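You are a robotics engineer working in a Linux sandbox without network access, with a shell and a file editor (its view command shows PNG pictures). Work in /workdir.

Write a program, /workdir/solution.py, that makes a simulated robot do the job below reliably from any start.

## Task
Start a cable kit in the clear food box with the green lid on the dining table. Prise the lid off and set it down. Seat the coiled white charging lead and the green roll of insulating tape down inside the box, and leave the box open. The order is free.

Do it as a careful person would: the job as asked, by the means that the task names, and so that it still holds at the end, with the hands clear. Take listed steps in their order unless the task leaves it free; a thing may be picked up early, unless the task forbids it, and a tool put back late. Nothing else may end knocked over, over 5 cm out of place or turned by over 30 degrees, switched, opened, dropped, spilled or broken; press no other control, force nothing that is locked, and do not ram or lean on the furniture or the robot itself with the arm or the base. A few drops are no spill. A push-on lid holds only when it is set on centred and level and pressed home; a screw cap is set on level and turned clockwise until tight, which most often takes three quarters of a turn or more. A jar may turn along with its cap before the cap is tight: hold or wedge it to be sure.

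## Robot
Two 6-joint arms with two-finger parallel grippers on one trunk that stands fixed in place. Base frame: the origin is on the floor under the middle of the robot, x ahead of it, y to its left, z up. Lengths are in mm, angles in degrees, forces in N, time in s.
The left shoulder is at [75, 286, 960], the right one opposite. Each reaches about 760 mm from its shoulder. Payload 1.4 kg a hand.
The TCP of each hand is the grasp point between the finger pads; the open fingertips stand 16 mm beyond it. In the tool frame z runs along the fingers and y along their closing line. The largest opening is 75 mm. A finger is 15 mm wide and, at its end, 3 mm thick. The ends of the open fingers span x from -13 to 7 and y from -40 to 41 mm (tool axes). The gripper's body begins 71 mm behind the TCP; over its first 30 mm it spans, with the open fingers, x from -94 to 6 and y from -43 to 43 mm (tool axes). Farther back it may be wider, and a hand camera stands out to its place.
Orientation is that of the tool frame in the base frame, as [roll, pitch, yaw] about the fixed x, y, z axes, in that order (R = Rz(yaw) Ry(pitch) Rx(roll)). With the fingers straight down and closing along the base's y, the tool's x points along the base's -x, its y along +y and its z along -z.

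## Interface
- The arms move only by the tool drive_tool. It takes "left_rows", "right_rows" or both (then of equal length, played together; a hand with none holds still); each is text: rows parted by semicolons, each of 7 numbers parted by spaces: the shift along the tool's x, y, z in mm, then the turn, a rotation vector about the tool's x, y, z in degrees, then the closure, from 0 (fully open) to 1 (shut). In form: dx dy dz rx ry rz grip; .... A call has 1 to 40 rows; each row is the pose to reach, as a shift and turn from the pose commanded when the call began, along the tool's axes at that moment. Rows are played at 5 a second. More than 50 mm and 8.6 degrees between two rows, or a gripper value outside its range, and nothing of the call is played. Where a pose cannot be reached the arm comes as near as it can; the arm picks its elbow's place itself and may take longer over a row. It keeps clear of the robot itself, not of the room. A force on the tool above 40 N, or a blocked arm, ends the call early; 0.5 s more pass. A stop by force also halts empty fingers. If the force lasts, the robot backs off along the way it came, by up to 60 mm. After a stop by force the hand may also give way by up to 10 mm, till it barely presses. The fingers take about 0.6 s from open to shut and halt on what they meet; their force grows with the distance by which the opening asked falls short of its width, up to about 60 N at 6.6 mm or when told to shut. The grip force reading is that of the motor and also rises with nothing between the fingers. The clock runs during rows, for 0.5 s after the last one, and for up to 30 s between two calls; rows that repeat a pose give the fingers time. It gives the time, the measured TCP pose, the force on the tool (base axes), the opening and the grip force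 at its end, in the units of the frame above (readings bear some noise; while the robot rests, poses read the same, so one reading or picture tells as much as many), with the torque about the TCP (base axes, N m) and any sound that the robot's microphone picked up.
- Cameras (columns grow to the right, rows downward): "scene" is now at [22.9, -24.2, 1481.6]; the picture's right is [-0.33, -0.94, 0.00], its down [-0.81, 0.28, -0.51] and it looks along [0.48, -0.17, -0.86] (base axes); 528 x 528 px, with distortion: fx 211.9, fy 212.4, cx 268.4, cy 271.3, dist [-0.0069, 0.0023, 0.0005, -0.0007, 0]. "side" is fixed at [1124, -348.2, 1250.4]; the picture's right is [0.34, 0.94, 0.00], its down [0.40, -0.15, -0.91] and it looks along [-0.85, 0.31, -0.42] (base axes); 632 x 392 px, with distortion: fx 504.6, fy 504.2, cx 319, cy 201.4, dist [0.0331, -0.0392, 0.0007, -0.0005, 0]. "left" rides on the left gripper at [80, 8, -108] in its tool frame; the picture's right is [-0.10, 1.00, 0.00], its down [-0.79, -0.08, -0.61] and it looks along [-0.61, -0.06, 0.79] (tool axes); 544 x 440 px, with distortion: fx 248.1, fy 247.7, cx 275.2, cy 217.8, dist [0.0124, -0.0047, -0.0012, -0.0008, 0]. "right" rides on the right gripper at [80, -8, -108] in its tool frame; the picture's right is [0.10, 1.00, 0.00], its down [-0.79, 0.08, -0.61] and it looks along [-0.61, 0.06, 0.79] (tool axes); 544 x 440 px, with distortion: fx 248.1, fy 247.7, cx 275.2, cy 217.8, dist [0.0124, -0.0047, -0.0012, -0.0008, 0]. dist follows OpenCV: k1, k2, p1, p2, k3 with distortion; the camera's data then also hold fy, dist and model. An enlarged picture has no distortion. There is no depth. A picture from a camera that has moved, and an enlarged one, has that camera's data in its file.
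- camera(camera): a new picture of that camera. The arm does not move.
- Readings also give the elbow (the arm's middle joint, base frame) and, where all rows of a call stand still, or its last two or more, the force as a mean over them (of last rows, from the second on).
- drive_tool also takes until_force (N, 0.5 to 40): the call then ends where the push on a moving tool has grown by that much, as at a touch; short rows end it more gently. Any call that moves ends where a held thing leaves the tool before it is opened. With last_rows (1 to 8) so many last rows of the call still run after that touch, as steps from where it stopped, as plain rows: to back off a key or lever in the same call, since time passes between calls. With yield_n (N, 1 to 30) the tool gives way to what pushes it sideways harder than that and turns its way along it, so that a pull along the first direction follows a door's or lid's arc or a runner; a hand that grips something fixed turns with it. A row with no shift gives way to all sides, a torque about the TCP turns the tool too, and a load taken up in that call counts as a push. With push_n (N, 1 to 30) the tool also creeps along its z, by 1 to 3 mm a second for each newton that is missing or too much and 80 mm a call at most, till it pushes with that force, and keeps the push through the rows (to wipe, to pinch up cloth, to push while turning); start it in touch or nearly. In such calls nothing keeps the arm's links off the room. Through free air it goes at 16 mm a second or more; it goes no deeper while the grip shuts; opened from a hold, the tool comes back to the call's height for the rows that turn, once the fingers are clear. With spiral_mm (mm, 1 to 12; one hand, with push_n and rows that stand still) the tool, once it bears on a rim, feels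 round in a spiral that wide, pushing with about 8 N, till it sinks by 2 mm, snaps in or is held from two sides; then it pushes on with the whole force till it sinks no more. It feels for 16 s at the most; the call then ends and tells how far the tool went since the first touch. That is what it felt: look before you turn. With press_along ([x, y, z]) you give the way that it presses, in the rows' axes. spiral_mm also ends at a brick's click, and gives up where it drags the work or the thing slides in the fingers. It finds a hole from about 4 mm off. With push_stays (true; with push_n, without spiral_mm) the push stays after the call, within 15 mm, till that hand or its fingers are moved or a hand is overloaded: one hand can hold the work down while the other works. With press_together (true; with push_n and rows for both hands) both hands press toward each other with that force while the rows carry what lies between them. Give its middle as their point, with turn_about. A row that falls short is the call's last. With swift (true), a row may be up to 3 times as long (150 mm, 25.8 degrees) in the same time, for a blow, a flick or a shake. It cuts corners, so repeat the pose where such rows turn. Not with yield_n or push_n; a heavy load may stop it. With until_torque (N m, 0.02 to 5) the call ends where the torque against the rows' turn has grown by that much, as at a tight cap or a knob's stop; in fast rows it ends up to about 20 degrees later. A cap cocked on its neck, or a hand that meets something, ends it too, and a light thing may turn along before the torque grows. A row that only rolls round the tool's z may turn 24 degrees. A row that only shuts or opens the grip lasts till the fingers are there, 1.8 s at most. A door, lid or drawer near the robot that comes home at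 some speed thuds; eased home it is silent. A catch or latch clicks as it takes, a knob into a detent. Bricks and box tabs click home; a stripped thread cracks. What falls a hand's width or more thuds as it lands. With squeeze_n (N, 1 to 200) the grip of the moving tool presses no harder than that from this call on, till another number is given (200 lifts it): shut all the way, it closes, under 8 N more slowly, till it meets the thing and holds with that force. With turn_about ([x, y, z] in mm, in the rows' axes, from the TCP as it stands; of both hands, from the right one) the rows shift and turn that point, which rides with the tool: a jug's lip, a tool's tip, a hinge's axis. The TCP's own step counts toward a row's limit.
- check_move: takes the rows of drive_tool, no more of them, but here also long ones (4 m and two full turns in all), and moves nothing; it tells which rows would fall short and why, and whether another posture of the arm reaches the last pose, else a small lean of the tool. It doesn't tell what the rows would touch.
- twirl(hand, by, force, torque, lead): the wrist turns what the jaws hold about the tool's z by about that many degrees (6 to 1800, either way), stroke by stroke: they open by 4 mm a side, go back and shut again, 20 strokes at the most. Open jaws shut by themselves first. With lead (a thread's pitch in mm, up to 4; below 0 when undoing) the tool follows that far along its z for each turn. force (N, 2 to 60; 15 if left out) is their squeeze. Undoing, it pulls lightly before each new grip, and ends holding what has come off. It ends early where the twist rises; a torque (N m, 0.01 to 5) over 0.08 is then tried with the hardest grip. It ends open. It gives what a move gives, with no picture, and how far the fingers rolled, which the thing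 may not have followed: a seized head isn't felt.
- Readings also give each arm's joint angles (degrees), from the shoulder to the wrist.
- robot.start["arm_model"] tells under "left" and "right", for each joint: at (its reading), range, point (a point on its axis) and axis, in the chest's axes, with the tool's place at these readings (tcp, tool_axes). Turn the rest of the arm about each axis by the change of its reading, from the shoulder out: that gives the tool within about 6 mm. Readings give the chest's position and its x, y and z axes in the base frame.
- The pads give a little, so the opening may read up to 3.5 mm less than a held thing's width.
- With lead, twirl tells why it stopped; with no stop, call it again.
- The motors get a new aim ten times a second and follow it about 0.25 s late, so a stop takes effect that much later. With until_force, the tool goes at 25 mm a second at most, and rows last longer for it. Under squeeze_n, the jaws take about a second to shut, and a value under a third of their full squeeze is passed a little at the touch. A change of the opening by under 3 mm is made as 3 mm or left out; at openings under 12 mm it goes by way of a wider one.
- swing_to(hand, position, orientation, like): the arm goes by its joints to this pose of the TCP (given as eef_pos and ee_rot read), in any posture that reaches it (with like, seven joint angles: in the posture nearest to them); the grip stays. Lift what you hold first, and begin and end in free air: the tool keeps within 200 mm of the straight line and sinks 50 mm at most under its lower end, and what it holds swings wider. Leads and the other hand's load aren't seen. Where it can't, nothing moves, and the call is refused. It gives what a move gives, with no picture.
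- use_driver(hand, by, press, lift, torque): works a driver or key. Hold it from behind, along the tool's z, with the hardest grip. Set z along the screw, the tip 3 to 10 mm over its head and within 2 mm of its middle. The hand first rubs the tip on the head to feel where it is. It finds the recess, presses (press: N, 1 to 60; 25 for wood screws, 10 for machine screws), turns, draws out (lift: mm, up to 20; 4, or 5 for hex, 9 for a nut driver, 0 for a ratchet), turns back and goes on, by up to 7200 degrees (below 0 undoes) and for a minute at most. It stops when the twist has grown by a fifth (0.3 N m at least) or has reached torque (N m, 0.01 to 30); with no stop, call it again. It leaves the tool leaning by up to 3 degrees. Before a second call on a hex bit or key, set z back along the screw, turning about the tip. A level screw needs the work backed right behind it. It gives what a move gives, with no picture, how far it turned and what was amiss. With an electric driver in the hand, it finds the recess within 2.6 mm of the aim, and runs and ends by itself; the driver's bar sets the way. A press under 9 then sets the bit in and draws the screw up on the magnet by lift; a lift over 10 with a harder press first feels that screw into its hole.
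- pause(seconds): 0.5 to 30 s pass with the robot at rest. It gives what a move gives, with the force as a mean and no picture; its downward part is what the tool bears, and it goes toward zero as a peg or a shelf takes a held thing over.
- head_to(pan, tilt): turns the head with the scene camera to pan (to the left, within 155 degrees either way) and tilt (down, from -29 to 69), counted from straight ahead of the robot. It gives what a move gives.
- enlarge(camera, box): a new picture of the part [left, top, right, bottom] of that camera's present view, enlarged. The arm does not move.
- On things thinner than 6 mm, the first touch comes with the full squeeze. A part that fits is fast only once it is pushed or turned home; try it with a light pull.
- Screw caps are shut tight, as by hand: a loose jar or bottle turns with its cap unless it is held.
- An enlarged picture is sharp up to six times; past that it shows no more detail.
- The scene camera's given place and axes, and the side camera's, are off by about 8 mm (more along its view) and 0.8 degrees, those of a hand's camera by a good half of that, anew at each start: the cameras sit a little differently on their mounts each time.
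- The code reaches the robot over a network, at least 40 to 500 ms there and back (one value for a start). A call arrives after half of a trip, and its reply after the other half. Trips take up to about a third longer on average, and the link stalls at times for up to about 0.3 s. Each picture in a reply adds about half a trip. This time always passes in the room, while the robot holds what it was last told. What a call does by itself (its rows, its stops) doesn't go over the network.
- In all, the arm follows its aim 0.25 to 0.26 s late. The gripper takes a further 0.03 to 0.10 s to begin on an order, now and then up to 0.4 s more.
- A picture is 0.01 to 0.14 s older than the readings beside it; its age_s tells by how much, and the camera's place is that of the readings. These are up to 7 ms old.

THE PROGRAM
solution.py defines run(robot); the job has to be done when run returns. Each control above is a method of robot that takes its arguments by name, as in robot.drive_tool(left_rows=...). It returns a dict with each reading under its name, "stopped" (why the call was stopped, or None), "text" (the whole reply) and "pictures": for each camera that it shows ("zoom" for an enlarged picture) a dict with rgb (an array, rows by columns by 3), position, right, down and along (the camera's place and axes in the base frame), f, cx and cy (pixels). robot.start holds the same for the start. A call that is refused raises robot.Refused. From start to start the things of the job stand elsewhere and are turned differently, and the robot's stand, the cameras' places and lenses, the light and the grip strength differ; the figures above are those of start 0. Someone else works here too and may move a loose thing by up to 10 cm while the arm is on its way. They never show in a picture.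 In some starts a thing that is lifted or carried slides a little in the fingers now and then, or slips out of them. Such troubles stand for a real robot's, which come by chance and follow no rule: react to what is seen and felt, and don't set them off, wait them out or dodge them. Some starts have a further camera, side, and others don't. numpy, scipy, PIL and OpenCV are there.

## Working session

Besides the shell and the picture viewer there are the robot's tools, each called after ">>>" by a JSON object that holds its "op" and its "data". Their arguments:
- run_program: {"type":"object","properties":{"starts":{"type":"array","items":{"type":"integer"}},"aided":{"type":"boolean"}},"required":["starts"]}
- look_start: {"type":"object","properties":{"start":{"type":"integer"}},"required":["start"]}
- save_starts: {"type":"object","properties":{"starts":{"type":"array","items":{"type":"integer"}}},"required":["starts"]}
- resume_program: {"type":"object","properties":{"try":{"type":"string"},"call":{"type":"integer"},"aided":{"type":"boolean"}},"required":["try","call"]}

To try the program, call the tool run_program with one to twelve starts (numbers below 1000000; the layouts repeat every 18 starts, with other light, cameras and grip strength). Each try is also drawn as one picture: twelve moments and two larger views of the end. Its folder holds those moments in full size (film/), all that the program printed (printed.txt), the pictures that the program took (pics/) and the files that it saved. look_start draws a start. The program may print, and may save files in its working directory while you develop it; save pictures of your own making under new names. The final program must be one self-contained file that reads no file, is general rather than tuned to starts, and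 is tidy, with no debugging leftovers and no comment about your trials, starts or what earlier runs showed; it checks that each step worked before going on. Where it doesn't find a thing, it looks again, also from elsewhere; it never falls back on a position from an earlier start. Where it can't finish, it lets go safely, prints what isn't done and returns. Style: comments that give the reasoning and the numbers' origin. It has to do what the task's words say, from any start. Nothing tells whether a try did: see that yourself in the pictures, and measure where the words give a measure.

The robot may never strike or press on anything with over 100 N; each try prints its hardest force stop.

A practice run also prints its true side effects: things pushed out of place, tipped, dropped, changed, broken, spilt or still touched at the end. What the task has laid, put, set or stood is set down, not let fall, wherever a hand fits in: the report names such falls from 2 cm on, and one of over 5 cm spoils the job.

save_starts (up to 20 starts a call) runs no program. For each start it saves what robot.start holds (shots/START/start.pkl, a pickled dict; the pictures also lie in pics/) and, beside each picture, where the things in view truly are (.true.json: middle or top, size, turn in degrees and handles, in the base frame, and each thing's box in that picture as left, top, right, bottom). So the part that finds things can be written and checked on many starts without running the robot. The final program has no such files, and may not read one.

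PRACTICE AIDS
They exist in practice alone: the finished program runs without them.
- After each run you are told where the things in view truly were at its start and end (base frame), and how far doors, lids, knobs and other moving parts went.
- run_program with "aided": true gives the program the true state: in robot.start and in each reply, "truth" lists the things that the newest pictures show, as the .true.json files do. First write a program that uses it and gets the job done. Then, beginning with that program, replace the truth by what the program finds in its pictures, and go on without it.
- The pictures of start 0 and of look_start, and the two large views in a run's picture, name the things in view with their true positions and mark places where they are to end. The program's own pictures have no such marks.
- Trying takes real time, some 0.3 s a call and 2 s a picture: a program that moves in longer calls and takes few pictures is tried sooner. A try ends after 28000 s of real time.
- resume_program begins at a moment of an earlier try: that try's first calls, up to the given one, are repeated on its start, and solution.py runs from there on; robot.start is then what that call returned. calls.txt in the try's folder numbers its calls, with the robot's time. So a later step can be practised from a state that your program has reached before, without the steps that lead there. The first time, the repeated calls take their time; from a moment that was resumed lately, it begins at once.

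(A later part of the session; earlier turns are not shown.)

View /workdir/pics/m_scene_0.png

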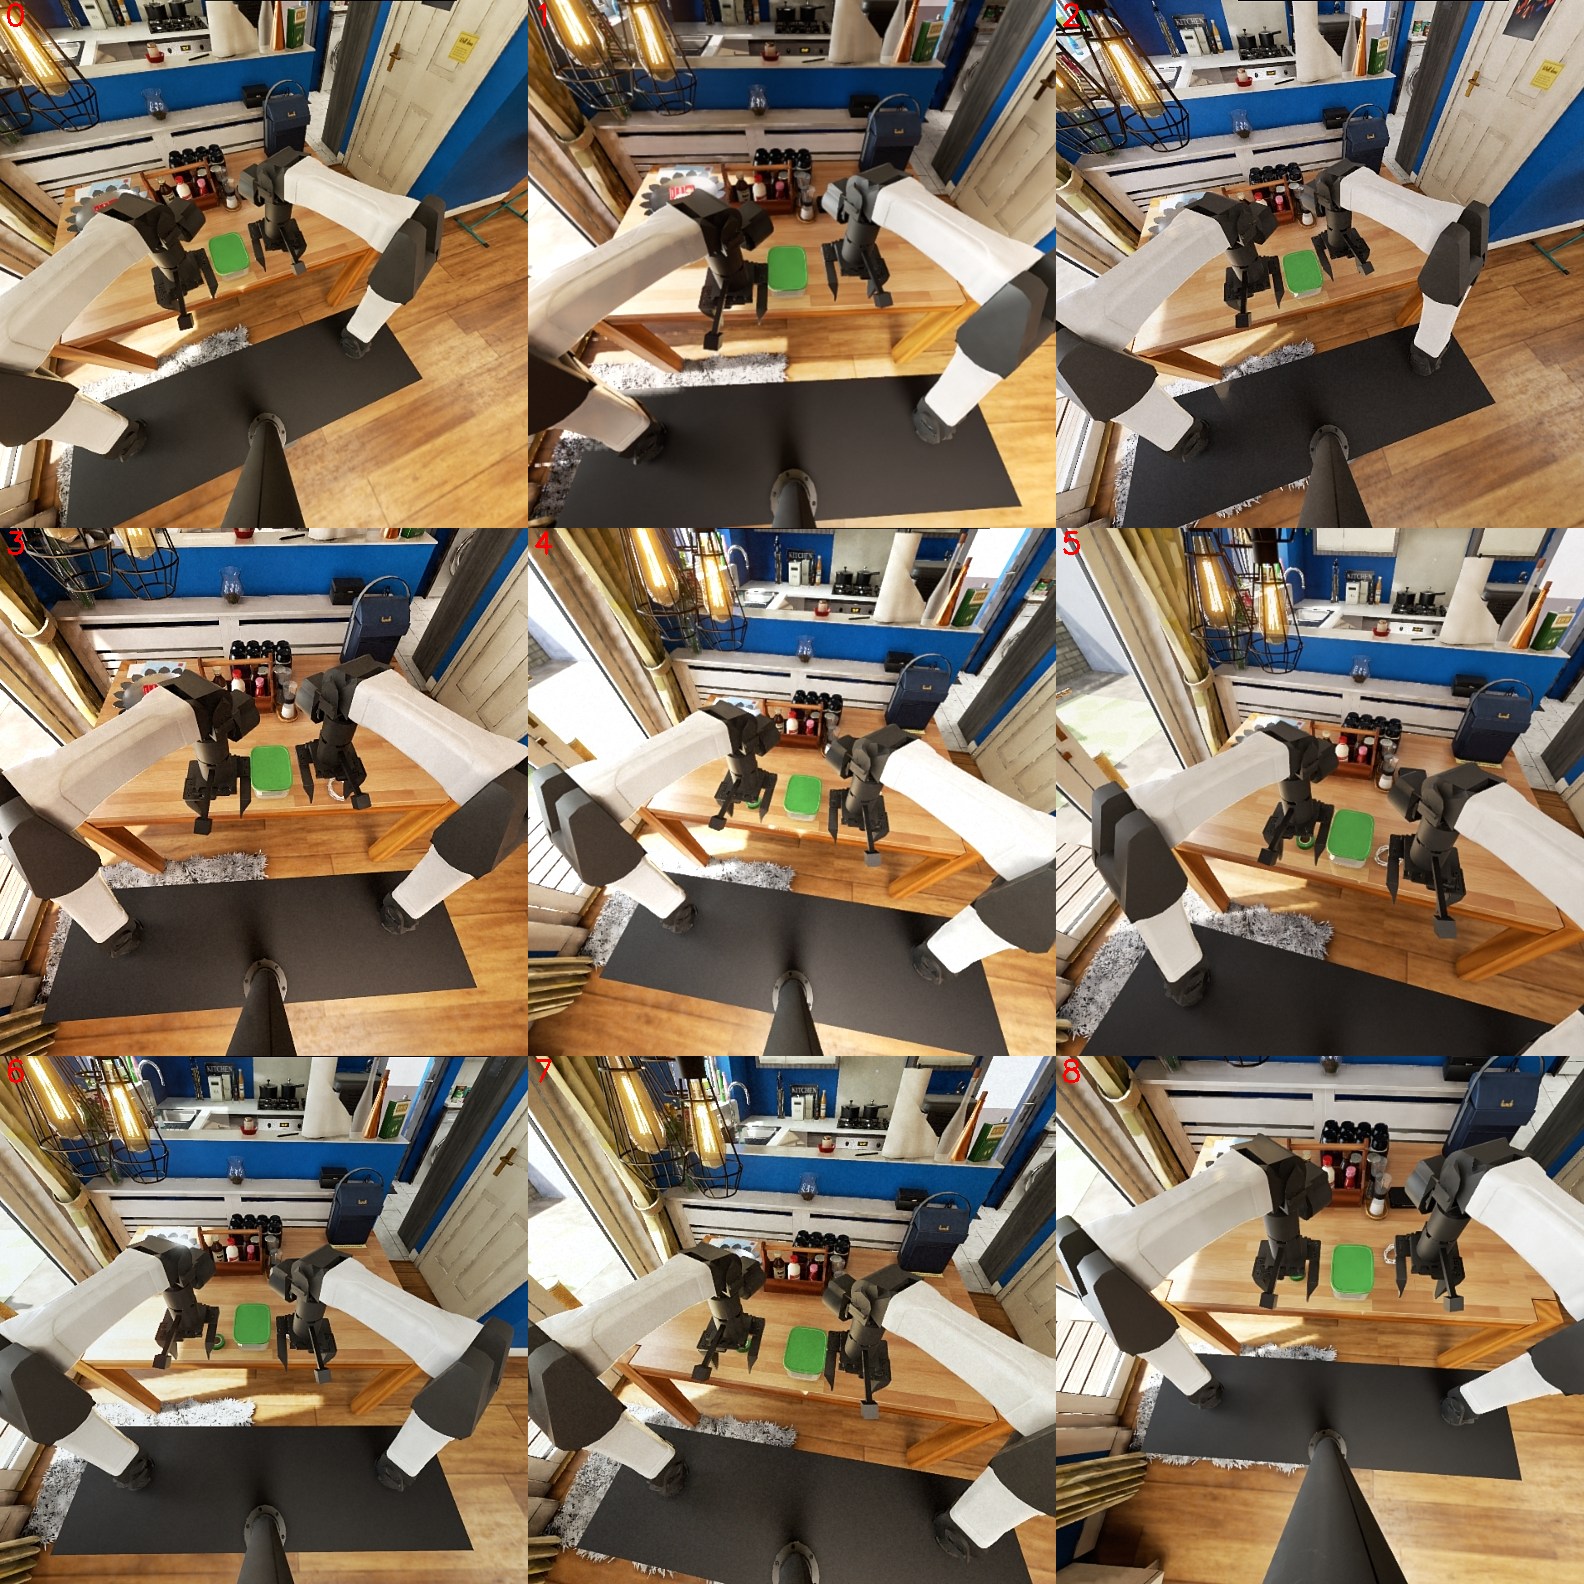

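View /workdir/pics/m_side_0.png

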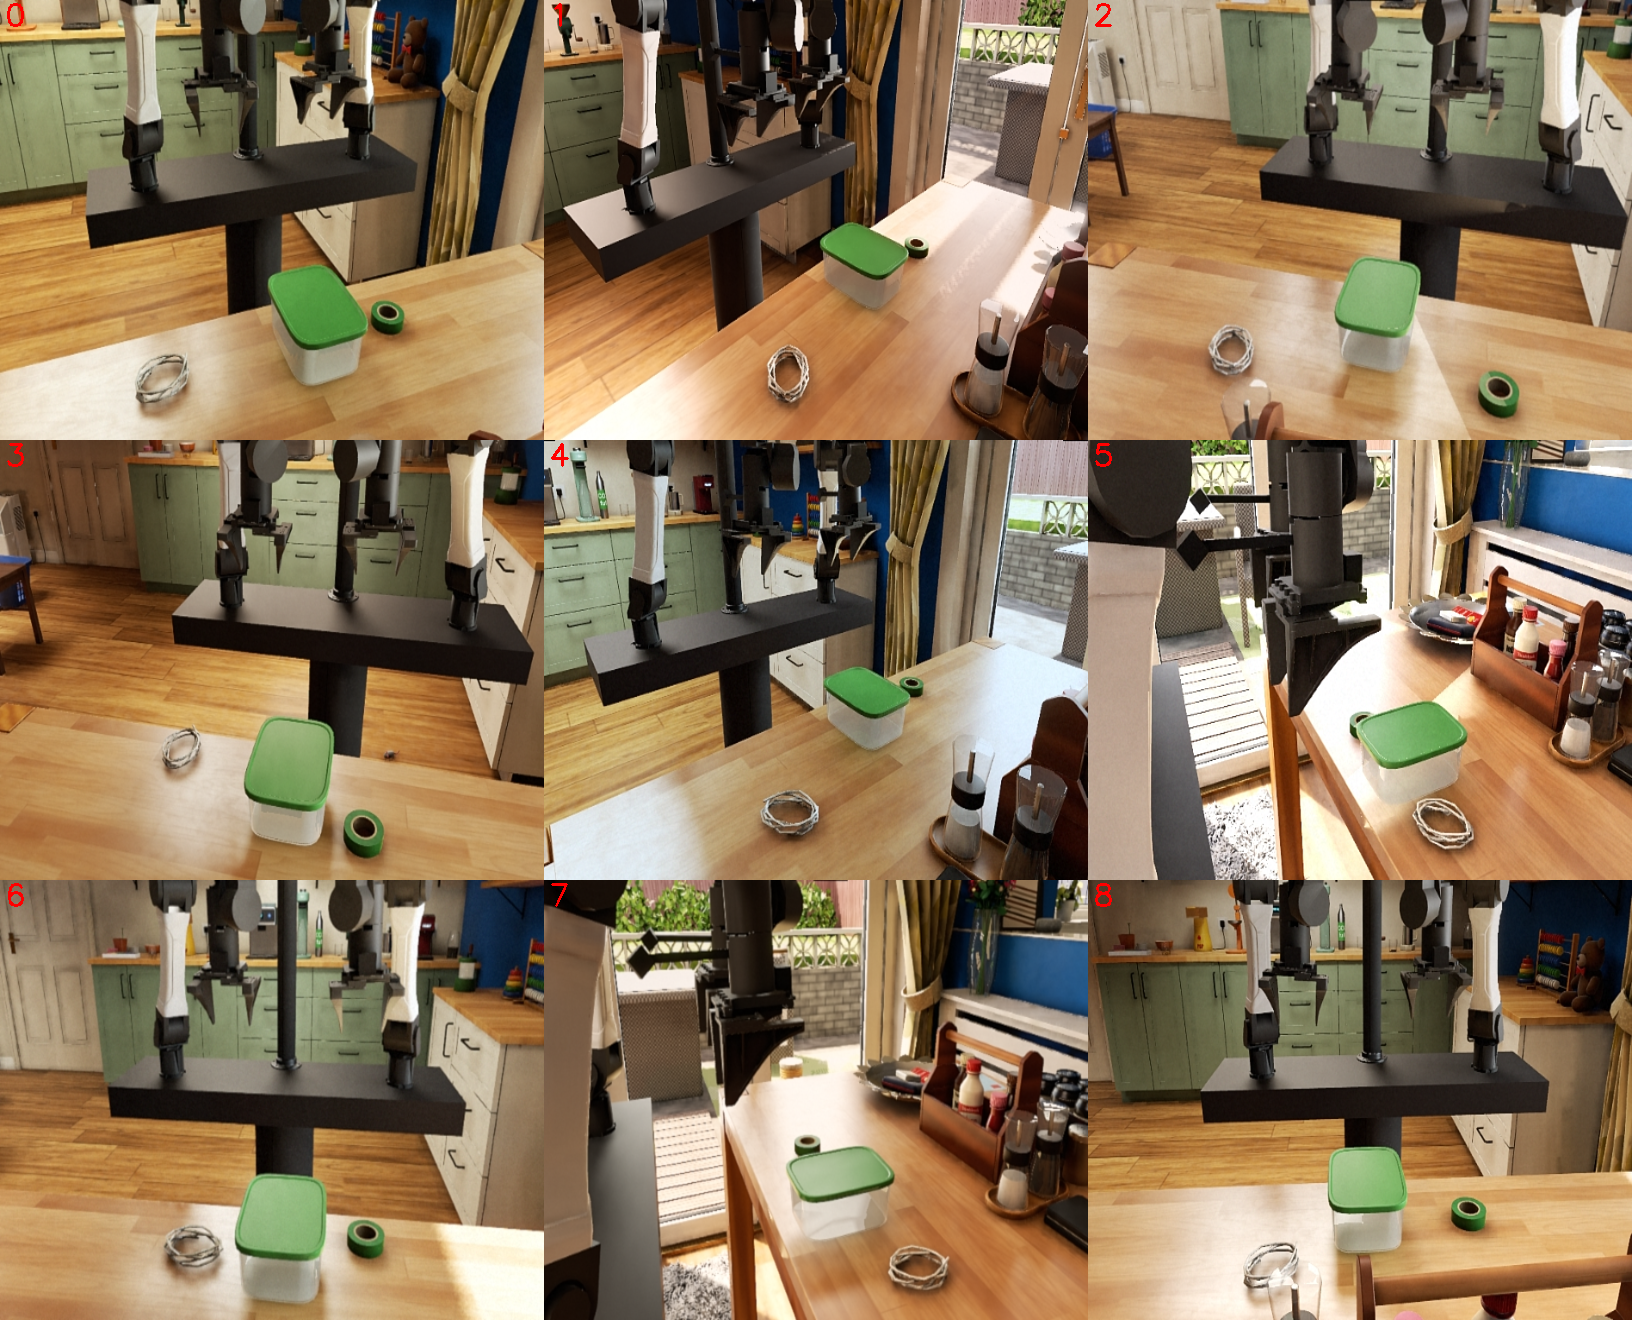

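```bash
cd /workdir; cat > solution.py <<'E'
import numpy as np, cv2
def proj(p,X):
    d=np.array(X)-p['position']; z=d@p['along']
    return p['cx']+p['f']*(d@p['right'])/z, p['cy']+p['f']*(d@p['down'])/z
def run(robot):
    s=robot.start
    th={t['name']:t for t in s['truth']} if isinstance(s['truth'],list) else s['truth']
    print(s['truth'])
    p=s['pictures']['side']
    for X,w in [(th['lid']['centre'],80),(th['coiled charging lead']['centre'],50),(th['insulating tape']['centre'],50)]:
        u,v=proj(p,X)
        r=robot.enlarge(camera='side',box=[int(u-w),int(max(0,v-w*.7)),int(u+w),int(min(391,v+w*.9))])
        print({k:(v.shape if hasattr(v,'shape') else v) for k,v in r['pictures']['zoom'].items()})
        print(r['text'])
    p=s['pictures']['scene']
    u,v=proj(p,th['lid']['centre'])
    r=robot.enlarge(camera='scene',box=[int(u-44),int(v-44),int(u+44),int(v+44)])
    print({k:(v.shape if hasattr(v,'shape') else v) for k,v in r['pictures']['zoom'].items()})
    r=robot.drive_tool(left_rows='0 0 0 0 0 0 1;0 0 0 0 0 0 1')
    print(r['text']); print(r.keys(), r['pictures'].keys())
    print(robot.check_move(left_rows='0 0 100 0 0 0 1;0 0 600 0 0 0 1'))
    print([m for m in dir(robot)])
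E
```

```text
(no output)
```

>>> {"op": "run_program", "data": {"starts": [7], "aided": true}}

```text
start 7: the program ran to its end; ended at 4 s after 6 calls; force stops 0; side effects: none; picture: runs/002_start7/film.png
truly, at the start (base frame, mm): food box middle [480.0, 50.0, 795.0], turned 0.0 degrees; coiled charging lead middle [540.0, -131.0, 771.0], turned 87.0 degrees; food box top [480.0, 50.0, 764.0], turned 0.0 degrees; insulating tape middle [501.0, 291.0, 769.0], turned 7.0 degrees; lid middle [480.0, 50.0, 828.0], turned 0.0 degrees
truly, at the end (base frame, mm): food box middle [480.0, 50.0, 795.0], turned 0.0 degrees; coiled charging lead middle [540.0, -131.0, 771.0], turned 87.0 degrees; food box top [480.0, 50.0, 764.0], turned 0.0 degrees; insulating tape middle [501.0, 291.0, 769.0], turned 7.0 degrees; lid middle [480.0, 50.0, 828.0], turned 0.0 degrees
rot: [179.9, 0.3, 179.9]
left_wrist_force: [-0.5, -1.2, 0.3]
left_mean force: [-0.14, -0.2, 0.03]
left_torque: [0.01, -0.02, -0.01]
left_finger_gap: 0.0
left_grasp_force: 39.1
left_joint angles: [22.8, 1.7, 0.0, 93.6, 84.4, 90.2, 22.6]
left_elbow: [86.1, 289.0, 1224.0]
right_eef_pos: [263.3, -70.4, 1020.5]
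right_ee_rot: [179.8, 0.0, -179.9]
right_wrist_force: [-0.5, -0.4, 1.4]
right_mean force: [0.02, 0.32, 0.36]
right_torque: [0.0, -0.01, -0.02]
right_finger_gap: 74.9
right_grasp_force: 0.1
right_joint angles: [42.8, 15.1, 0.0, 78.2, 86.6, 89.8, 42.7]
right_elbow: [125.0, -240.1, 1215.1]
left joints allow a turn about the tool's z of: [150.0, -100.0]
chest position: [-0.0, 0.1, 959.9]
chest axes: [[1.0, 0.0, 0.0], [0.0, 1.0, 0.0], [0.0, 0.0, 1.0]]
head pan, tilt: [9.4, 50.6]
dict_keys(['stopped', 'text', 'time', 'left_eef_pos', 'left_ee_rot', 'left_wrist_force', 'left_mean force', 'left_torque', 'left_finger_gap', 'left_grasp_force', 'left_joint angles', 'left_elbow', 'right_eef_pos', 'right_ee_rot', 'right_wrist_force', 'right_mean force', 'right_torque', 'right_finger_gap', 'right_grasp_force', 'right_joint angles', 'right_elbow', "left joints allow a turn about the tool's z of", 'chest position', 'chest axes', 'head pan, tilt', 'truth', 'pictures']) dict_keys([])
{'stopped': None, 'text': 'every row is in reach', 'every row is in reach': '', 'truth': [{'name': 'food box', 'centre': [480.0, 50.0, 795.0], 'size': [176.0, 130.0, 69.0], 'yaw': 0.0, 'tilt': 0, 'foot_top_z': [760.0, 829.0]}, {'name': 'coiled charging lead', 'centre': [540.0, -131.0, 771.0], 'size': [68.0, 65.0, 22.0], 'yaw': 87.0, 'tilt': 0, 'foot_top_z': [760.0, 782.0]}, {'name': 'food box', 'top': [480.0, 50.0, 764.0], 'size': [118.0, 87.0], 'yaw': 0.0}, {'name': 'insulating tape', 'centre': [501.0, 291.0, 769.0], 'size': [62.0, 62.0, 19.0], 'yaw': 7.0, 'tilt': 0, 'foot_top_z': [760.0, 779.0]}, {'name': 'lid', 'centre': [480.0, 50.0, 828.0], 'size': [187.0, 138.0, 10.0], 'yaw': 0.0, 'tilt': 0, 'foot_top_z': [823.0, 833.0]}], 'pictures': {}}
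['Refused', '__class__', '__delattr__', '__dict__', '__dir__', '__doc__', '__eq__', '__firstlineno__', '__format__', '__ge__', '__getattr__', '__getattribute__', '__getstate__', '__gt__', '__hash__', '__init__', '__init_subclass__', '__le__', '__lt__', '__module__', '__ne__', '__new__', '__reduce__', '__reduce_ex__', '__repr__', '__setattr__', '__sizeof__', '__static_attributes__', '__str__', '__subclasshook__', '__weakref__', '_answer', '_n', 'start']
```

```bash
cd /workdir; ls -R runs/002_start7; cat runs/002_start7/printed.txt | cut -c1-600 | head -20; cat runs/002_start7/calls.txt
```

```text
runs/002_start7:
calls.txt
film
film.png
pics
printed.txt
solution.py

runs/002_start7/film:
00_0s.png
01_0s.png
02_0s.png
03_0s.png
04_0s.png
05_0s.png
06_4s.png
07_4s.png
08_4s.png
09_4s.png
10_4s.png
11_4s.png

runs/002_start7/pics:
000_left.json
000_left.png
000_right.json
000_right.png
000_scene.json
000_scene.png
000_side.json
000_side.png
001_zoom.json
001_zoom.png
002_zoom.json
002_zoom.png
003_zoom.json
003_zoom.png
004_zoom.json
004_zoom.png
[{'name': 'food box', 'centre': [480.0, 50.0, 795.0], 'size': [176.0, 130.0, 69.0], 'yaw': 0.0, 'tilt': 0, 'foot_top_z': [760.0, 829.0]}, {'name': 'coiled charging lead', 'centre': [540.0, -131.0, 771.0], 'size': [68.0, 65.0, 22.0], 'yaw': 87.0, 'tilt': 0, 'foot_top_z': [760.0, 782.0]}, {'name': 'food box', 'top': [480.0, 50.0, 764.0], 'size': [118.0, 87.0], 'yaw': 0.0}, {'name': 'insulating tape', 'centre': [501.0, 291.0, 769.0], 'size': [62.0, 62.0, 19.0], 'yaw': 7.0, 'tilt': 0, 'foot_top_z': [760.0, 779.0]}, {'name': 'lid', 'centre': [480.0, 50.0, 828.0], 'size': [187.0, 138.0, 10.0], 'yaw'
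{'position': (3,), 'right': (3,), 'down': (3,), 'along': (3,), 'f': 1596.7, 'cx': 248.9, 'cy': -14.1, 'age_s': 0.13, 'rgb': (389, 632, 3)}
3.05 times; it has an f, cx and cy of its own
{'position': (3,), 'right': (3,), 'down': (3,), 'along': (3,), 'f': 2625.0, 'cx': -258.1, 'cy': -557.0, 'age_s': 0.123, 'rgb': (389, 632, 3)}
5.01 times; it has an f, cx and cy of its own
{'position': (3,), 'right': (3,), 'down': (3,), 'along': (3,), 'f': 2552.1, 'cx': 388.9, 'cy': -12.9, 'age_s': 0.125, 'rgb': (389, 632, 3)}
4.87 times; it has an f, cx and cy of its own
{'position': (3,), 'right': (3,), 'down': (3,), 'along': (3,), 'f': 1402.5, 'cx': 200.1, 'cy': 128.1, 'age_s': 0.118, 'rgb': (528, 528, 3)}
time: 3.6
left_eef_pos: [273.0, 192.6, 1020.2]
left_ee_rot: [179.9, 0.3, 179.9]
left_wrist_force: [-0.5, -1.2, 0.3]
left_mean force: [-0.14, -0.2, 0.03]
left_torque: [0.01, -0.02, -0.01]
left_finger_gap: 0.0
left_grasp_force: 39.1
left_joint angles: [22.8, 1.7, 0.0, 93.6, 84.4, 90.2, 22.6]
left_elbow: [86.1, 289.0, 1224.0]
right_eef_pos: [263.3, -70.4, 1020.5]
right_ee_rot: [179.8, 0.0, -179.9]
1 0.2 s enlarge
2 0.7 s enlarge
3 1.2 s enlarge
4 1.8 s enlarge
5 3.6 s drive_tool
6 3.9 s check_move
```

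View /workdir/runs/002_start7/pics/001_zoom.png

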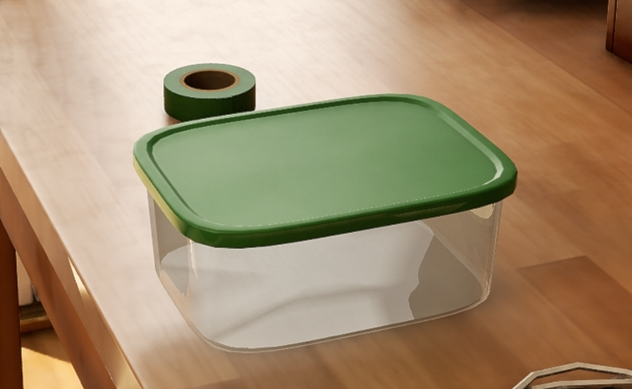

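View /workdir/runs/002_start7/pics/002_zoom.png

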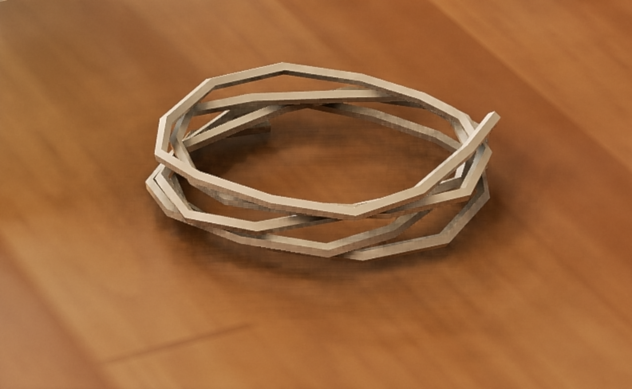

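View /workdir/runs/002_start7/pics/004_zoom.png

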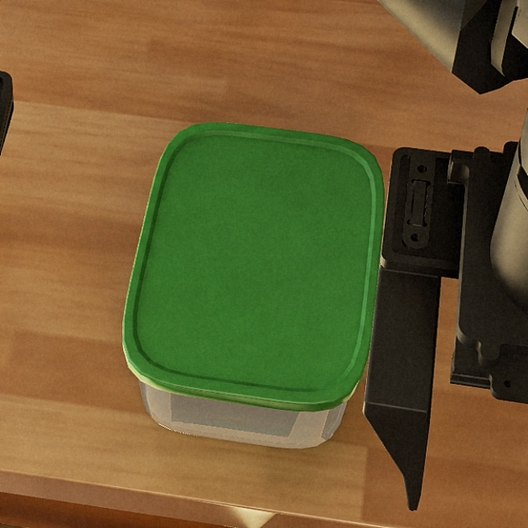

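View /workdir/runs/002_start7/film.png

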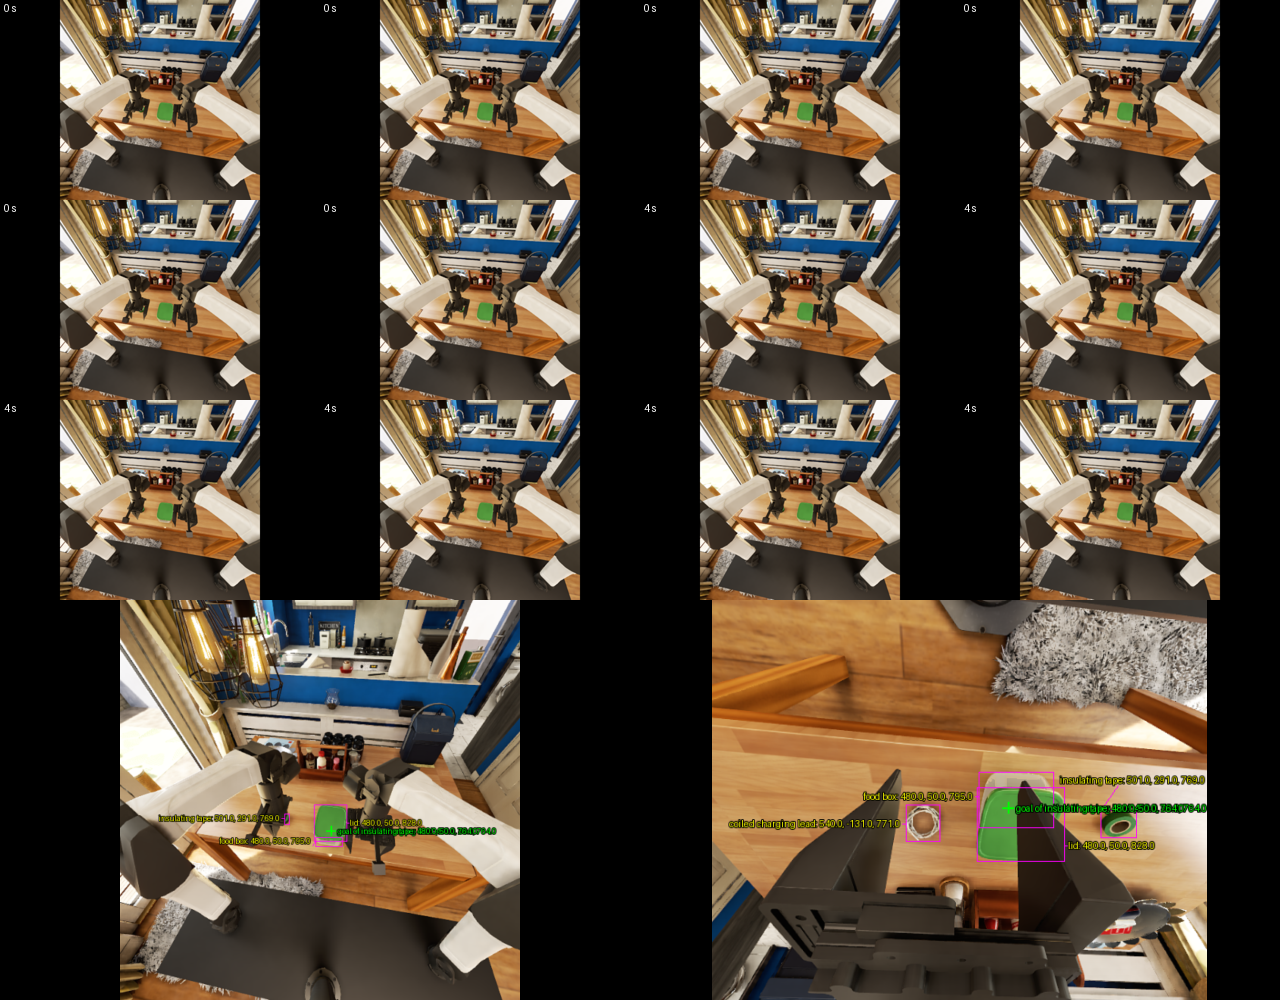

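```bash
mkdir -p /workdir/dev; cd /workdir/dev; cat > kin.py <<'E'
import numpy as np, pickle
from scipy.spatial.transform import Rotation as Rot
from scipy.optimize import least_squares
class Kin:
    def __init__(s, start, side):
        m=start['arm_model'][side]
        s.idx=[i for i in range(7) if np.linalg.norm(m['axis'][i])>0.5]
        s.at=np.array(m['at'])[s.idx]; s.rng=np.array(m['range'])[s.idx]
        s.pt=np.array(m['point'])[s.idx]+start['chest position']; s.ax=np.array(m['axis'])[s.idx]
        s.ax/=np.linalg.norm(s.ax,axis=1)[:,None]
        s.tcp=np.array(m['tcp'])+start['chest position']; s.R=np.array(m['tool_axes']).T
    def fk(s,q,pts=False):
        R=np.eye(3);t=np.zeros(3);P=[]
        for i in range(6):
            P.append(R@s.pt[i]+t)
            Ri=Rot.from_rotvec(s.ax[i]*np.radians(q[i]-s.at[i])).as_matrix()
            t=t+R@(s.pt[i]-Ri@s.pt[i]); R=R@Ri
        if pts: return np.array(P+[R@s.tcp+t])
        return R@s.tcp+t, R@s.R
    def ik(s,p,R,q0=None):
        q0=s.at if q0 is None else q0
        def f(q):
            a,b=s.fk(q); return np.r_[a-p, 300*Rot.from_matrix(b@R.T).as_rotvec()]
        r=least_squares(f,np.clip(q0,s.rng[:,0]+.1,s.rng[:,1]-.1),bounds=(s.rng[:,0],s.rng[:,1]))
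        return r.x, np.linalg.norm(r.fun)
def frame(z,y):
    z=np.array(z,float);z/=np.linalg.norm(z);y=np.array(y,float);y-=z*(y@z);y/=np.linalg.norm(y)
    return np.c_[np.cross(y,z),y,z]
if __name__=='__main__':
    np.set_printoptions(precision=0,suppress=True,linewidth=150)
    st=pickle.load(open('../shots/0/start.pkl','rb'))
    k=Kin(st,'right')
    for bx,by in [(480,-50),(580,-50),(480,50),(530,50)]:
      for head in (0,45,70,90):
        for pit in (10,30,50):
            h=np.radians(head);p=np.radians(pit)
            d=np.array([np.cos(h),np.sin(h),0])
            P=np.array([bx,by,825])-{0:np.array([93,0,0]),45:np.array([85,60,0]),70:np.array([0,69,0]),90:np.array([0,69,0])}[head]
            z=d*np.cos(p)+[0,0,-np.sin(p)]
            out=[]
            for y in ([0,0,1],[0,0,-1],np.cross([0,0,1],d)):
                q,e=k.ik(P,frame(z,y))
                out.append(f'{q} {e:.0f}' if e<3 else f'   --{e:.0f}--   ')
            print(bx,by,head,pit,*out)
E
python3 kin.py
```

```text
480 -50 0 10    --12--    [ 61.  51. 133. -74. 149. -73.] 0 [ 56.  38. 144. -75. 144.  14.] 0
480 -50 0 30    --4--    [ 58.  34. 129. -25. 137. -51.] 0 [ 51.  23. 136. -26. 132.  31.] 0
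480 -50 0 50    --25--    [ 53.  29. 117.   7. 121. -44.] 0 [ 45.  23. 120.   6. 117.  37.] 0
480 -50 45 10    --26--       --48--       --15--   
480 -50 45 30 [ 12.  28. 151. -54.  62.  72.] 0 [ 31.  27. 160. -65.  78. -97.] 0 [ 23.  17. 151. -46.  71. -12.] 0
480 -50 45 50 [ 16.  18. 137. -12.  72.  67.] 0 [  33.   13.  146.  -18.   82. -100.] 0 [ 26.  15. 133.  -7.  78. -15.] 0
480 -50 70 10 [  2.  54. 115. -54.  24.  66.] 0 [   7.   50.  136.  -75.   29. -108.] 0 [  5.  42. 128. -57.  27. -20.] 0
480 -50 70 30 [  4.  43. 108.  -7.  38.  42.] 0    --35--    [ 10.  32. 118. -11.  41. -41.] 0
480 -50 70 50 [ 9. 41. 97. 21. 56. 36.] 0    --64--    [ 16.  33. 103.  18.  59. -47.] 0
480 -50 90 10 [ 2. 62. 81. 25. 10. 12.] 0    --36--    [  3.  47. 100.  14.  11. -71.] 0
480 -50 90 30 [ 5. 56. 79. 38. 30.  9.] 0    --109--    [  8.  42.  95.  29.  31. -74.] 0
480 -50 90 50 [ 9. 52. 75. 46. 51. 12.] 0    --150--    [ 14.  40.  89.  39.  51. -71.] 0
580 -50 0 10 [ 38.  53. 134. -84. 127.  98.] 0 [ 48.  55. 118. -69. 137. -79.] 0 [ 43.  44. 128. -69. 132.   9.] 0
580 -50 0 30 [ 36.  36. 131. -41. 121. 110.] 0 [ 46.  42. 114. -26. 129. -63.] 0 [ 39.  34. 118. -25. 123.  22.] 0
580 -50 0 50 [ 33.  31. 117.  -3. 110. 116.] 0 [ 43.  40.  99.   9. 116. -55.] 0 [ 35.  36.  99.  10. 112.  28.] 0
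580 -50 45 10 [  7.  53. 129. -80.  53.  82.] 0    --8--    [ 14.  42. 137. -77.  59.  -6.] 0
580 -50 45 30 [  9.  38. 126. -38.  59.  70.] 0 [  22.   33.  138.  -49.   70. -102.] 0 [ 17.  30. 127. -34.  66. -15.] 0
580 -50 45 50 [ 12.  34. 111.  -0.  70.  64.] 0 [  24.   27.  123.   -9.   77. -106.] 0 [ 20.  31. 108.   4.  74. -20.] 0
580 -50 70 10 [  1.  66.  83. -33.  23.  66.] 0 [   6.   57.  110.  -54.   27. -110.] 0 [  4.  54.  99. -39.  26. -21.] 0
580 -50 70 30 [ 3. 60. 72. 13. 37. 41.] 0    --45--    [  8.  49.  85.   6.  40. -43.] 0
580 -50 70 50 [ 7. 64. 53. 42. 55. 34.] 0    --82--    [ 13.  54.  65.  36.  57. -50.] 0
580 -50 90 10    --8--       --39--    [  3.  68.  56.  40.  10. -75.] 0
580 -50 90 30    --15--       --117--    [  6.  66.  49.  54.  31. -77.] 0
580 -50 90 50    --21--       --170--    [ 12.  69.  35.  66.  51. -75.] 0
480 50 0 10 [ 62.  51. 131. -71. 150. 108.] 0 [ 67.  56. 109. -51. 155. -67.] 0 [ 64.  44. 122. -54. 152.  20.] 0
480 50 0 30    --35--    [ 65.  46. 102.  -4. 142. -43.] 0 [ 60.  36. 112.  -8. 138.  40.] 0
480 50 0 50    --66--    [ 61.  45.  89.  24. 124. -36.] 0 [ 54.  37.  96.  21. 121.  47.] 0
480 50 45 10    --18--       --24--    [ 39.  40. 148. -88.  84.  -1.] 1
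480 50 45 30 [ 31.  32. 142. -54.  78.  83.] 0 [ 47.  31. 145. -56.  92. -89.] 0 [ 39.  24. 139. -43.  85.  -3.] 0
480 50 45 50 [ 32.  25. 128. -12.  82.  80.] 0 [ 47.  24. 130. -14.  91. -88.] 0 [ 40.  25. 119.  -4.  87.  -4.] 0
480 50 70 10 [ 15.  57. 111. -62.  37.  76.] 0 [  24.   53.  129.  -78.   45. -100.] 0 [ 20.  46. 122. -63.  41. -12.] 0
480 50 70 30 [ 18.  45. 106. -18.  47.  57.] 0 [  26.   37.  126.  -34.   53. -116.] 0 [ 24.  37. 112. -19.  51. -28.] 0
480 50 70 50 [21. 44. 91. 16. 61. 49.] 0    --19--    [ 28.  39.  93.  16.  65. -34.] 0
480 50 90 10 [ 14.  61.  91. -27.  17.  56.] 0 [  17.   52.  118.  -51.   20. -118.] 2 [ 17.  49. 107. -34.  19. -30.] 0
480 50 90 30 [16. 56. 80. 18. 34. 31.] 0    --68--    [ 21.  44.  94.  10.  36. -53.] 0
480 50 90 50 [21. 56. 68. 40. 53. 26.] 0    --106--    [ 26.  46.  80.  34.  55. -57.] 0
530 50 0 10 [ 55.  53. 124. -70. 144. 104.] 0 [ 62.  59. 103. -52. 150. -72.] 0 [ 58.  48. 115. -55. 146.  15.] 0
530 50 0 30    --17--    [ 59.  49.  96.  -7. 138. -50.] 0 [ 54.  40. 105. -10. 134.  34.] 0
530 50 0 50    --48--    [ 56.  49.  81.  24. 122. -42.] 0 [ 49.  43.  86.  22. 119.  41.] 0
530 50 45 10 [ 25.  53. 134. -87.  71.  86.] 0    --7--    [ 33.  42. 138. -80.  78.  -2.] 0
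530 50 45 30 [ 27.  36. 131. -46.  74.  81.] 0 [ 41.  35. 136. -50.  87. -92.] 0 [ 34.  30. 128. -38.  81.  -5.] 0
530 50 45 50 [ 28.  32. 116.  -6.  79.  77.] 0 [ 41.  29. 121. -10.  88. -93.] 0 [ 36.  31. 108.   1.  84.  -7.] 0
530 50 70 10 [ 14.  62.  96. -51.  35.  75.] 0 [  21.   56.  117.  -68.   42. -101.] 0 [ 18.  51. 109. -54.  39. -13.] 0
530 50 70 30 [16. 53. 90. -8. 45. 55.] 0 [  23.   43.  113.  -25.   51. -118.] 1 [ 21.  44.  97. -10.  49. -30.] 0
530 50 70 50 [19. 54. 72. 26. 60. 47.] 0    --31--    [ 26.  49.  76.  25.  63. -37.] 0
530 50 90 10 [ 13.  70.  71. -12.  16.  53.] 0    --6--    [ 15.  56.  90. -21.  18. -33.] 0
530 50 90 30 [15. 68. 56. 33. 33. 28.] 0    --76--    [ 19.  53.  76.  22.  35. -56.] 0
530 50 90 50 [19. 72. 35. 58. 52. 24.] 0    --119--    [ 24.  58.  58.  46.  54. -60.] 0
```

```bash
cd /workdir/dev; cat > lib.py <<'E'
import numpy as np, cv2, pickle
from scipy.spatial.transform import Rotation as Rot
np.set_printoptions(precision=1,suppress=True,linewidth=150)
def frame(z,y):
    z=np.array(z,float);z/=np.linalg.norm(z);y=np.array(y,float);y-=z*(y@z);y/=np.linalg.norm(y)
    return np.c_[np.cross(y,z),y,z]
def aim(head,pit,roll=0):
    """fingers point along heading, pitched down; roll 0: closing line level, camera on top/outside"""
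    h=np.radians(head);p=np.radians(pit)
    d=np.array([np.cos(h),np.sin(h),0]); z=d*np.cos(p)+[0,0,-np.sin(p)]
    return frame(z,np.cross([0,0,1],d))@Rot.from_euler('z',roll,degrees=True).as_matrix()
def proj(p,X):
    d=np.array(X,float)-p['position']; z=d@p['along']
    return np.stack([p['cx']+p['f']*(d@p['right'])/z, p['cy']+p.get('fy',p['f'])*(d@p['down'])/z],-1)
class Bot:
    def __init__(s,robot):
        s.r=robot; s.last=robot.start; s.pics=dict(robot.start.get('pictures',{})); s.truth=robot.start.get('truth')
        s.cmd={h:s.pose(h) for h in ('left','right')}
        s.grip={h:1-s.last[h+'_finger_gap']/75 for h in ('left','right')}; s.log=[]
    def pose(s,h):
        return np.array(s.last[h+'_eef_pos'],float), Rot.from_euler('xyz',s.last[h+'_ee_rot'],degrees=True).as_matrix()
    def take(s,r):
        if 'left_eef_pos' in r: s.last=r
        if r.get('truth'): s.truth=r['truth']
        return r
    def thing(s,n):
        return [t for t in s.truth if t['name']==n and 'centre' in t][0]
    def tr(s):
        return ' | '.join(f"{t['name'][-4:]} {t['centre']} y{t['yaw']} t{t['tilt']}" for t in s.truth if 'centre' in t and t['name'] in ('lid','food box'))
    def move(s,tg,grip=None,speed=40,turn=7,hold=0,quiet=False,**kw):
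        """tg: hand -> (p,R) commanded target"""
        n=1;D={}
        for h,(p,R) in tg.items():
            p0,R0=s.cmd[h]; R=R0 if R is None else R
            d=R0.T@(np.array(p,float)-p0); w=np.degrees(Rot.from_matrix(R0.T@R).as_rotvec())
            D[h]=(d,w,np.array(p,float),R); n=max(n,int(np.ceil(np.linalg.norm(d)/speed)),int(np.ceil(np.linalg.norm(w)/turn)))
        assert n+hold<=40,n
        a={}
        for h,(d,w,p,R) in D.items():
            if grip is not None and h in grip: s.grip[h]=grip[h]
            g=float(np.clip(s.grip[h],0,1))
            a[h+'_rows']='; '.join(' '.join(f'{v:.3f}' for v in [*(d*min(1,i/n)),*(w*min(1,i/n)),g]) for i in range(1,n+1+hold))
        off={h:(s.cmd[h][0]-s.pose(h)[0]) for h in D}
        r=s.take(s.r.drive_tool(**a,**kw))
        for h,(d,w,p,R) in D.items():
            if r['stopped']: s.cmd[h]=s.pose(h)
            else: s.cmd[h]=(p,R)
            if not quiet:
                pm,Rm=s.pose(h)
                print(f"[{s.r._n if hasattr(s.r,'_n') else ''}]",h[0],'at',pm,'err',pm-p,np.degrees(Rot.from_matrix(Rm@R.T).as_rotvec()),'F',r[h+'_wrist_force'],'gap',r[h+'_finger_gap'],r[h+'_grasp_force'],r['stopped'] or '',[f'{k}:{v}' for k,v in r.items() if 'sound' in k or 'hear' in k] or '', s.tr() if s.truth else '')
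        return r
    def rel(s,h,d,**kw):
        return s.move({h:(s.cmd[h][0]+np.array(d,float),None)},**kw)
    def cam(s,c):
        r=s.take(s.r.camera(camera=c)); p=r['pictures'][c]; s.pics[c]=p; s.log.append((c,p,s.last)); return p
    def zoom(s,c,X,w):
        p=s.pics[c]; u,v=proj(p,X); H,W=p['rgb'].shape[:2]; hh=w*H/W
        u=np.clip(u,w,W-w);v=np.clip(v,hh,H-hh)
        r=s.take(s.r.enlarge(camera=c,box=[int(u-w),int(v-hh),int(u+w),int(v+hh)])); s.log.append((c+'z',r['pictures']['zoom'],s.last)); return r['pictures']['zoom']
    def save(s,n='log.pkl'):
        pickle.dump([(c,p,{k:v for k,v in l.items() if k not in('pictures',)}) for c,p,l in s.log],open(n,'wb'))
E
cat > build.sh <<'E'
#!/bin/bash
# build.sh files... -> solution.py
cd /workdir/dev; cat "$@" > ../solution.py
E
chmod +x build.sh
cat > e1.py <<'E'
def run(robot):
    b=Bot(robot)
    L=np.array(b.thing('lid')['centre'])
    b.move({'right':(L+[-60,-200,120],aim(45,45)),'left':(L+[-60,200,120],aim(-45,45))})
    b.cam('right'); b.cam('left')
    b.move({'right':(L+[0,-110,20],aim(70,25)),'left':(L+[0,110,20],aim(-70,20,-70))})
    b.cam('right'); b.cam('left')
    b.zoom('side',L+[0,-150,40],110); b.zoom('side',L+[0,150,40],110); b.zoom('side',L+[0,0,-30],70)
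    b.move({'right':(L+[0,-100,0],None),'left':(L+[0,100,0],None)},grip={'left':1,'right':1},hold=3)
    b.cam('right'); b.cam('left');b.cam('side')
    b.zoom('side',L+[0,-150,40],110); b.zoom('side',L+[0,150,40],110)
    b.zoom('right',L+[0,-69,0],70);b.zoom('left',L+[0,69,0],70)
    print(b.last['text'])
    b.save()
E
./build.sh lib.py e1.py
cat > /workdir/dev/sheet.py <<'E'
import sys,cv2,numpy as np,glob,os
# sheet.py out cols width files...
out=sys.argv[1];cols=int(sys.argv[2]);w=int(sys.argv[3]);ims=[]
for f in sys.argv[4:]:
    im=cv2.imread(f); im=cv2.resize(im,(w,int(im.shape[0]*w/im.shape[1])),interpolation=cv2.INTER_AREA)
    cv2.putText(im,os.path.basename(f)[:-4],(3,16),0,.5,(255,0,255),1); ims.append(im)
rows=[]
for i in range(0,len(ims),cols):
    r=ims[i:i+cols];h=max(x.shape[0] for x in r)
    r=[np.pad(x,((0,h-x.shape[0]),(0,0),(0,0))) for x in r]+[np.zeros((h,w,3),np.uint8)]*(cols-len(r))
    rows.append(np.hstack(r))
cv2.imwrite('/workdir/pics/'+out+'.png',np.vstack(rows))
E
```

```text
(no output)
```

>>> {"op": "run_program", "data": {"starts": [8], "aided": true}}

```text
start 8: the program ran to its end; ended at 9 s after 17 calls; force stops 0; side effects: none; picture: runs/003_start8/film.png
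truly, at the start (base frame, mm): food box middle [480.0, -50.0, 795.0], turned 0.0 degrees; coiled charging lead middle [591.0, -207.0, 771.0], turned -133.0 degrees; insulating tape middle [492.0, 139.0, 769.0], turned -121.0 degrees; lid middle [480.0, -50.0, 828.0], turned 0.0 degrees
truly, at the end (base frame, mm): food box middle [480.0, -50.0, 795.0], turned 0.0 degrees; coiled charging lead middle [591.0, -207.0, 771.0], turned -133.0 degrees; food box top [480.0, -50.0, 764.0], turned 0.0 degrees; insulating tape middle [492.0, 139.0, 769.0], turned -121.0 degrees; lid middle [480.0, -50.0, 828.0], turned 0.0 degrees; salt mill middle [803.0, -144.0, 810.0], turned -90.0 degrees; salt mill top middle [803.0, -144.0, 881.0], turned to 0.0 degrees (shut 0.0, open 360.0); mayonnaise bottle middle [852.0, 53.0, 847.0], turned -40.0 degrees; mill tray middle [848.0, -138.0, 767.0], turned -82.0 degrees; chilli sauce bottle middle [852.0, -32.0, 829.0], turned -30.0 degrees; lid middle [852.0, 53.0, 921.0], turned -40.0 degrees; lid middle [852.0, -32.0, 886.0], turned -30.0 degrees; condiment caddy middle [878.0, 55.0, 867.0], turned -87.0 degrees; wallet flap middle [872.0, -255.0, 780.0], turned to -0.0 degrees (shut 0.0, open 175.0); wallet middle [872.0, -255.0, 766.0], turned -86.0 degrees; pepper mill middle [892.0, -132.0, 810.0], turned -90.0 degrees
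truly, parts that move: salt mill top turns from 0 (shut) to 360 (open) degrees: 0 at the start, 0 to 0 on the way, 0 at the end; wallet flap turns from 0 (shut) to 175 (open) degrees: -0 at the start, -0 to -0 on the way, -0 at the end; pepper mill top turns from 0 (shut) to 360 (open) degrees: 0 at the start, 0 to 0 on the way, 0 at the end
[2] r at [ 419.9 -250.3  951. ] err [-0.1 -0.3  3. ] [-0.  -0.5 -0.3] F [-0.7, 0.8, 1.9] gap 75.0 0.0    box [480.0, -50.0, 795.0] y0.0 t0 | lid [480.0, -50.0, 828.0] y0.0 t0 | lid [852.0, 53.0, 921.0] y-40.0 t0
[2] l at [421.  150.8 953.8] err [1.  0.8 5.8] [ 0.1 -0.8  0.3] F [0.2, -0.9, 2.8] gap 75.0 0.1    box [480.0, -50.0, 795.0] y0.0 t0 | lid [480.0, -50.0, 828.0] y0.0 t0 | lid [852.0, 53.0, 921.0] y-40.0 t0
[5] r at [ 478.1 -163.3  848.6] err [-1.9 -3.3  0.6] [-0.4  0.3 -0.5] F [-5.9, -0.1, 3.1] gap 75.0 0.0    box [480.0, -50.0, 795.0] y0.0 t0 | lid [480.0, -50.0, 828.0] y0.0 t0 | lid [852.0, 53.0, 921.0] y-40.0 t0 | lid [852.0, -32.0, 886.0] y-30.0 t0
[5] l at [480.2  61.5 850.4] err [0.2 1.5 2.4] [ 0.3 -0.2  0.4] F [-6.7, 1.3, 3.4] gap 75.0 0.1    box [480.0, -50.0, 795.0] y0.0 t0 | lid [480.0, -50.0, 828.0] y0.0 t0 | lid [852.0, 53.0, 921.0] y-40.0 t0 | lid [852.0, -32.0, 886.0] y-30.0 t0
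[11] r at [ 482.1 -151.3  833.3] err [ 2.1 -1.3  5.3] [ 0.3 -0.5 -0.1] F [0.6, -0.8, 1.4] gap 0.0 44.1    box [480.0, -50.0, 795.0] y0.0 t0 | lid [480.0, -50.0, 828.0] y0.0 t0 | lid [852.0, 53.0, 921.0] y-40.0 t0 | lid [852.0, -32.0, 886.0] y-30.0 t0
[11] l at [478.8  51.9 830.4] err [-1.2  1.9  2.4] [-0.  -0.3  0.2] F [-3.6, 0.4, 1.6] gap 0.0 42.3    box [480.0, -50.0, 795.0] y0.0 t0 | lid [480.0, -50.0, 828.0] y0.0 t0 | lid [852.0, 53.0, 921.0] y-40.0 t0 | lid [852.0, -32.0, 886.0] y-30.0 t0
time: 7.5
left_eef_pos: [478.8, 51.9, 830.4]
left_ee_rot: [-111.1, 19.0, -166.9]
left_wrist_force: [-3.6, 0.4, 1.6]
left_mean force: [-3.95, 1.68, 2.83]
left_torque: [0.01, 0.0, -0.02]
left_finger_gap: 0.0
left_grasp_force: 42.3
left_joint angles: [12.8, 44.9, 0.0, 113.1, -34.5, 38.0, 42.2]
left_elbow: [260.9, 254.1, 1147.0]
right_eef_pos: [482.1, -151.3, 833.3]
right_ee_rot: [-179.1, 65.5, -109.3]
right_wrist_force: [0.6, -0.8, 1.4]
right_mean force: [0.27, -1.14, 1.57]
right_torque: [-0.02, 0.02, 0.03]
right_finger_gap: 0.0
right_grasp_force: 44.1
right_joint angles: [3.7, 31.6, 0.0, 120.1, -13.4, 33.7, -43.5]
right_elbow: [218.0, -289.9, 1185.2]
left joints allow a turn about the tool's z of: [160.0, -70.0]
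right joints allow a turn about the tool's z of: [170.0, -70.0]
chest position: [-0.1, 0.1, 960.0]
chest axes: [[1.0, 0.0, 0.0], [0.0, 1.0, 0.0], [0.0, 0.0, 1.0]]
head pan, tilt: [4.1, 68.1]
```

```bash
cd /workdir/runs/003_start8; ls . pics; python3 ../../dev/sheet.py s 3 544 pics/006_right.png pics/007_left.png pics/012_right.png pics/013_left.png pics/014_side.png pics/010_zoom.png pics/008_zoom.png pics/009_zoom.png pics/017_zoom.png 2>&1 | tail -1
```

```text
.:
calls.txt
film
film.png
log.pkl
pics
printed.txt
solution.py

pics:
000_left.json
000_left.png
000_right.json
000_right.png
000_scene.json
000_scene.png
000_side.json
000_side.png
002_right.json
002_right.png
003_left.json
003_left.png
006_right.json
006_right.png
007_left.json
007_left.png
008_zoom.json
008_zoom.png
009_zoom.json
009_zoom.png
010_zoom.json
010_zoom.png
012_right.json
012_right.png
013_left.json
013_left.png
014_side.json
014_side.png
015_zoom.json
015_zoom.png
016_zoom.json
016_zoom.png
017_zoom.json
017_zoom.png
018_zoom.json
018_zoom.png
```

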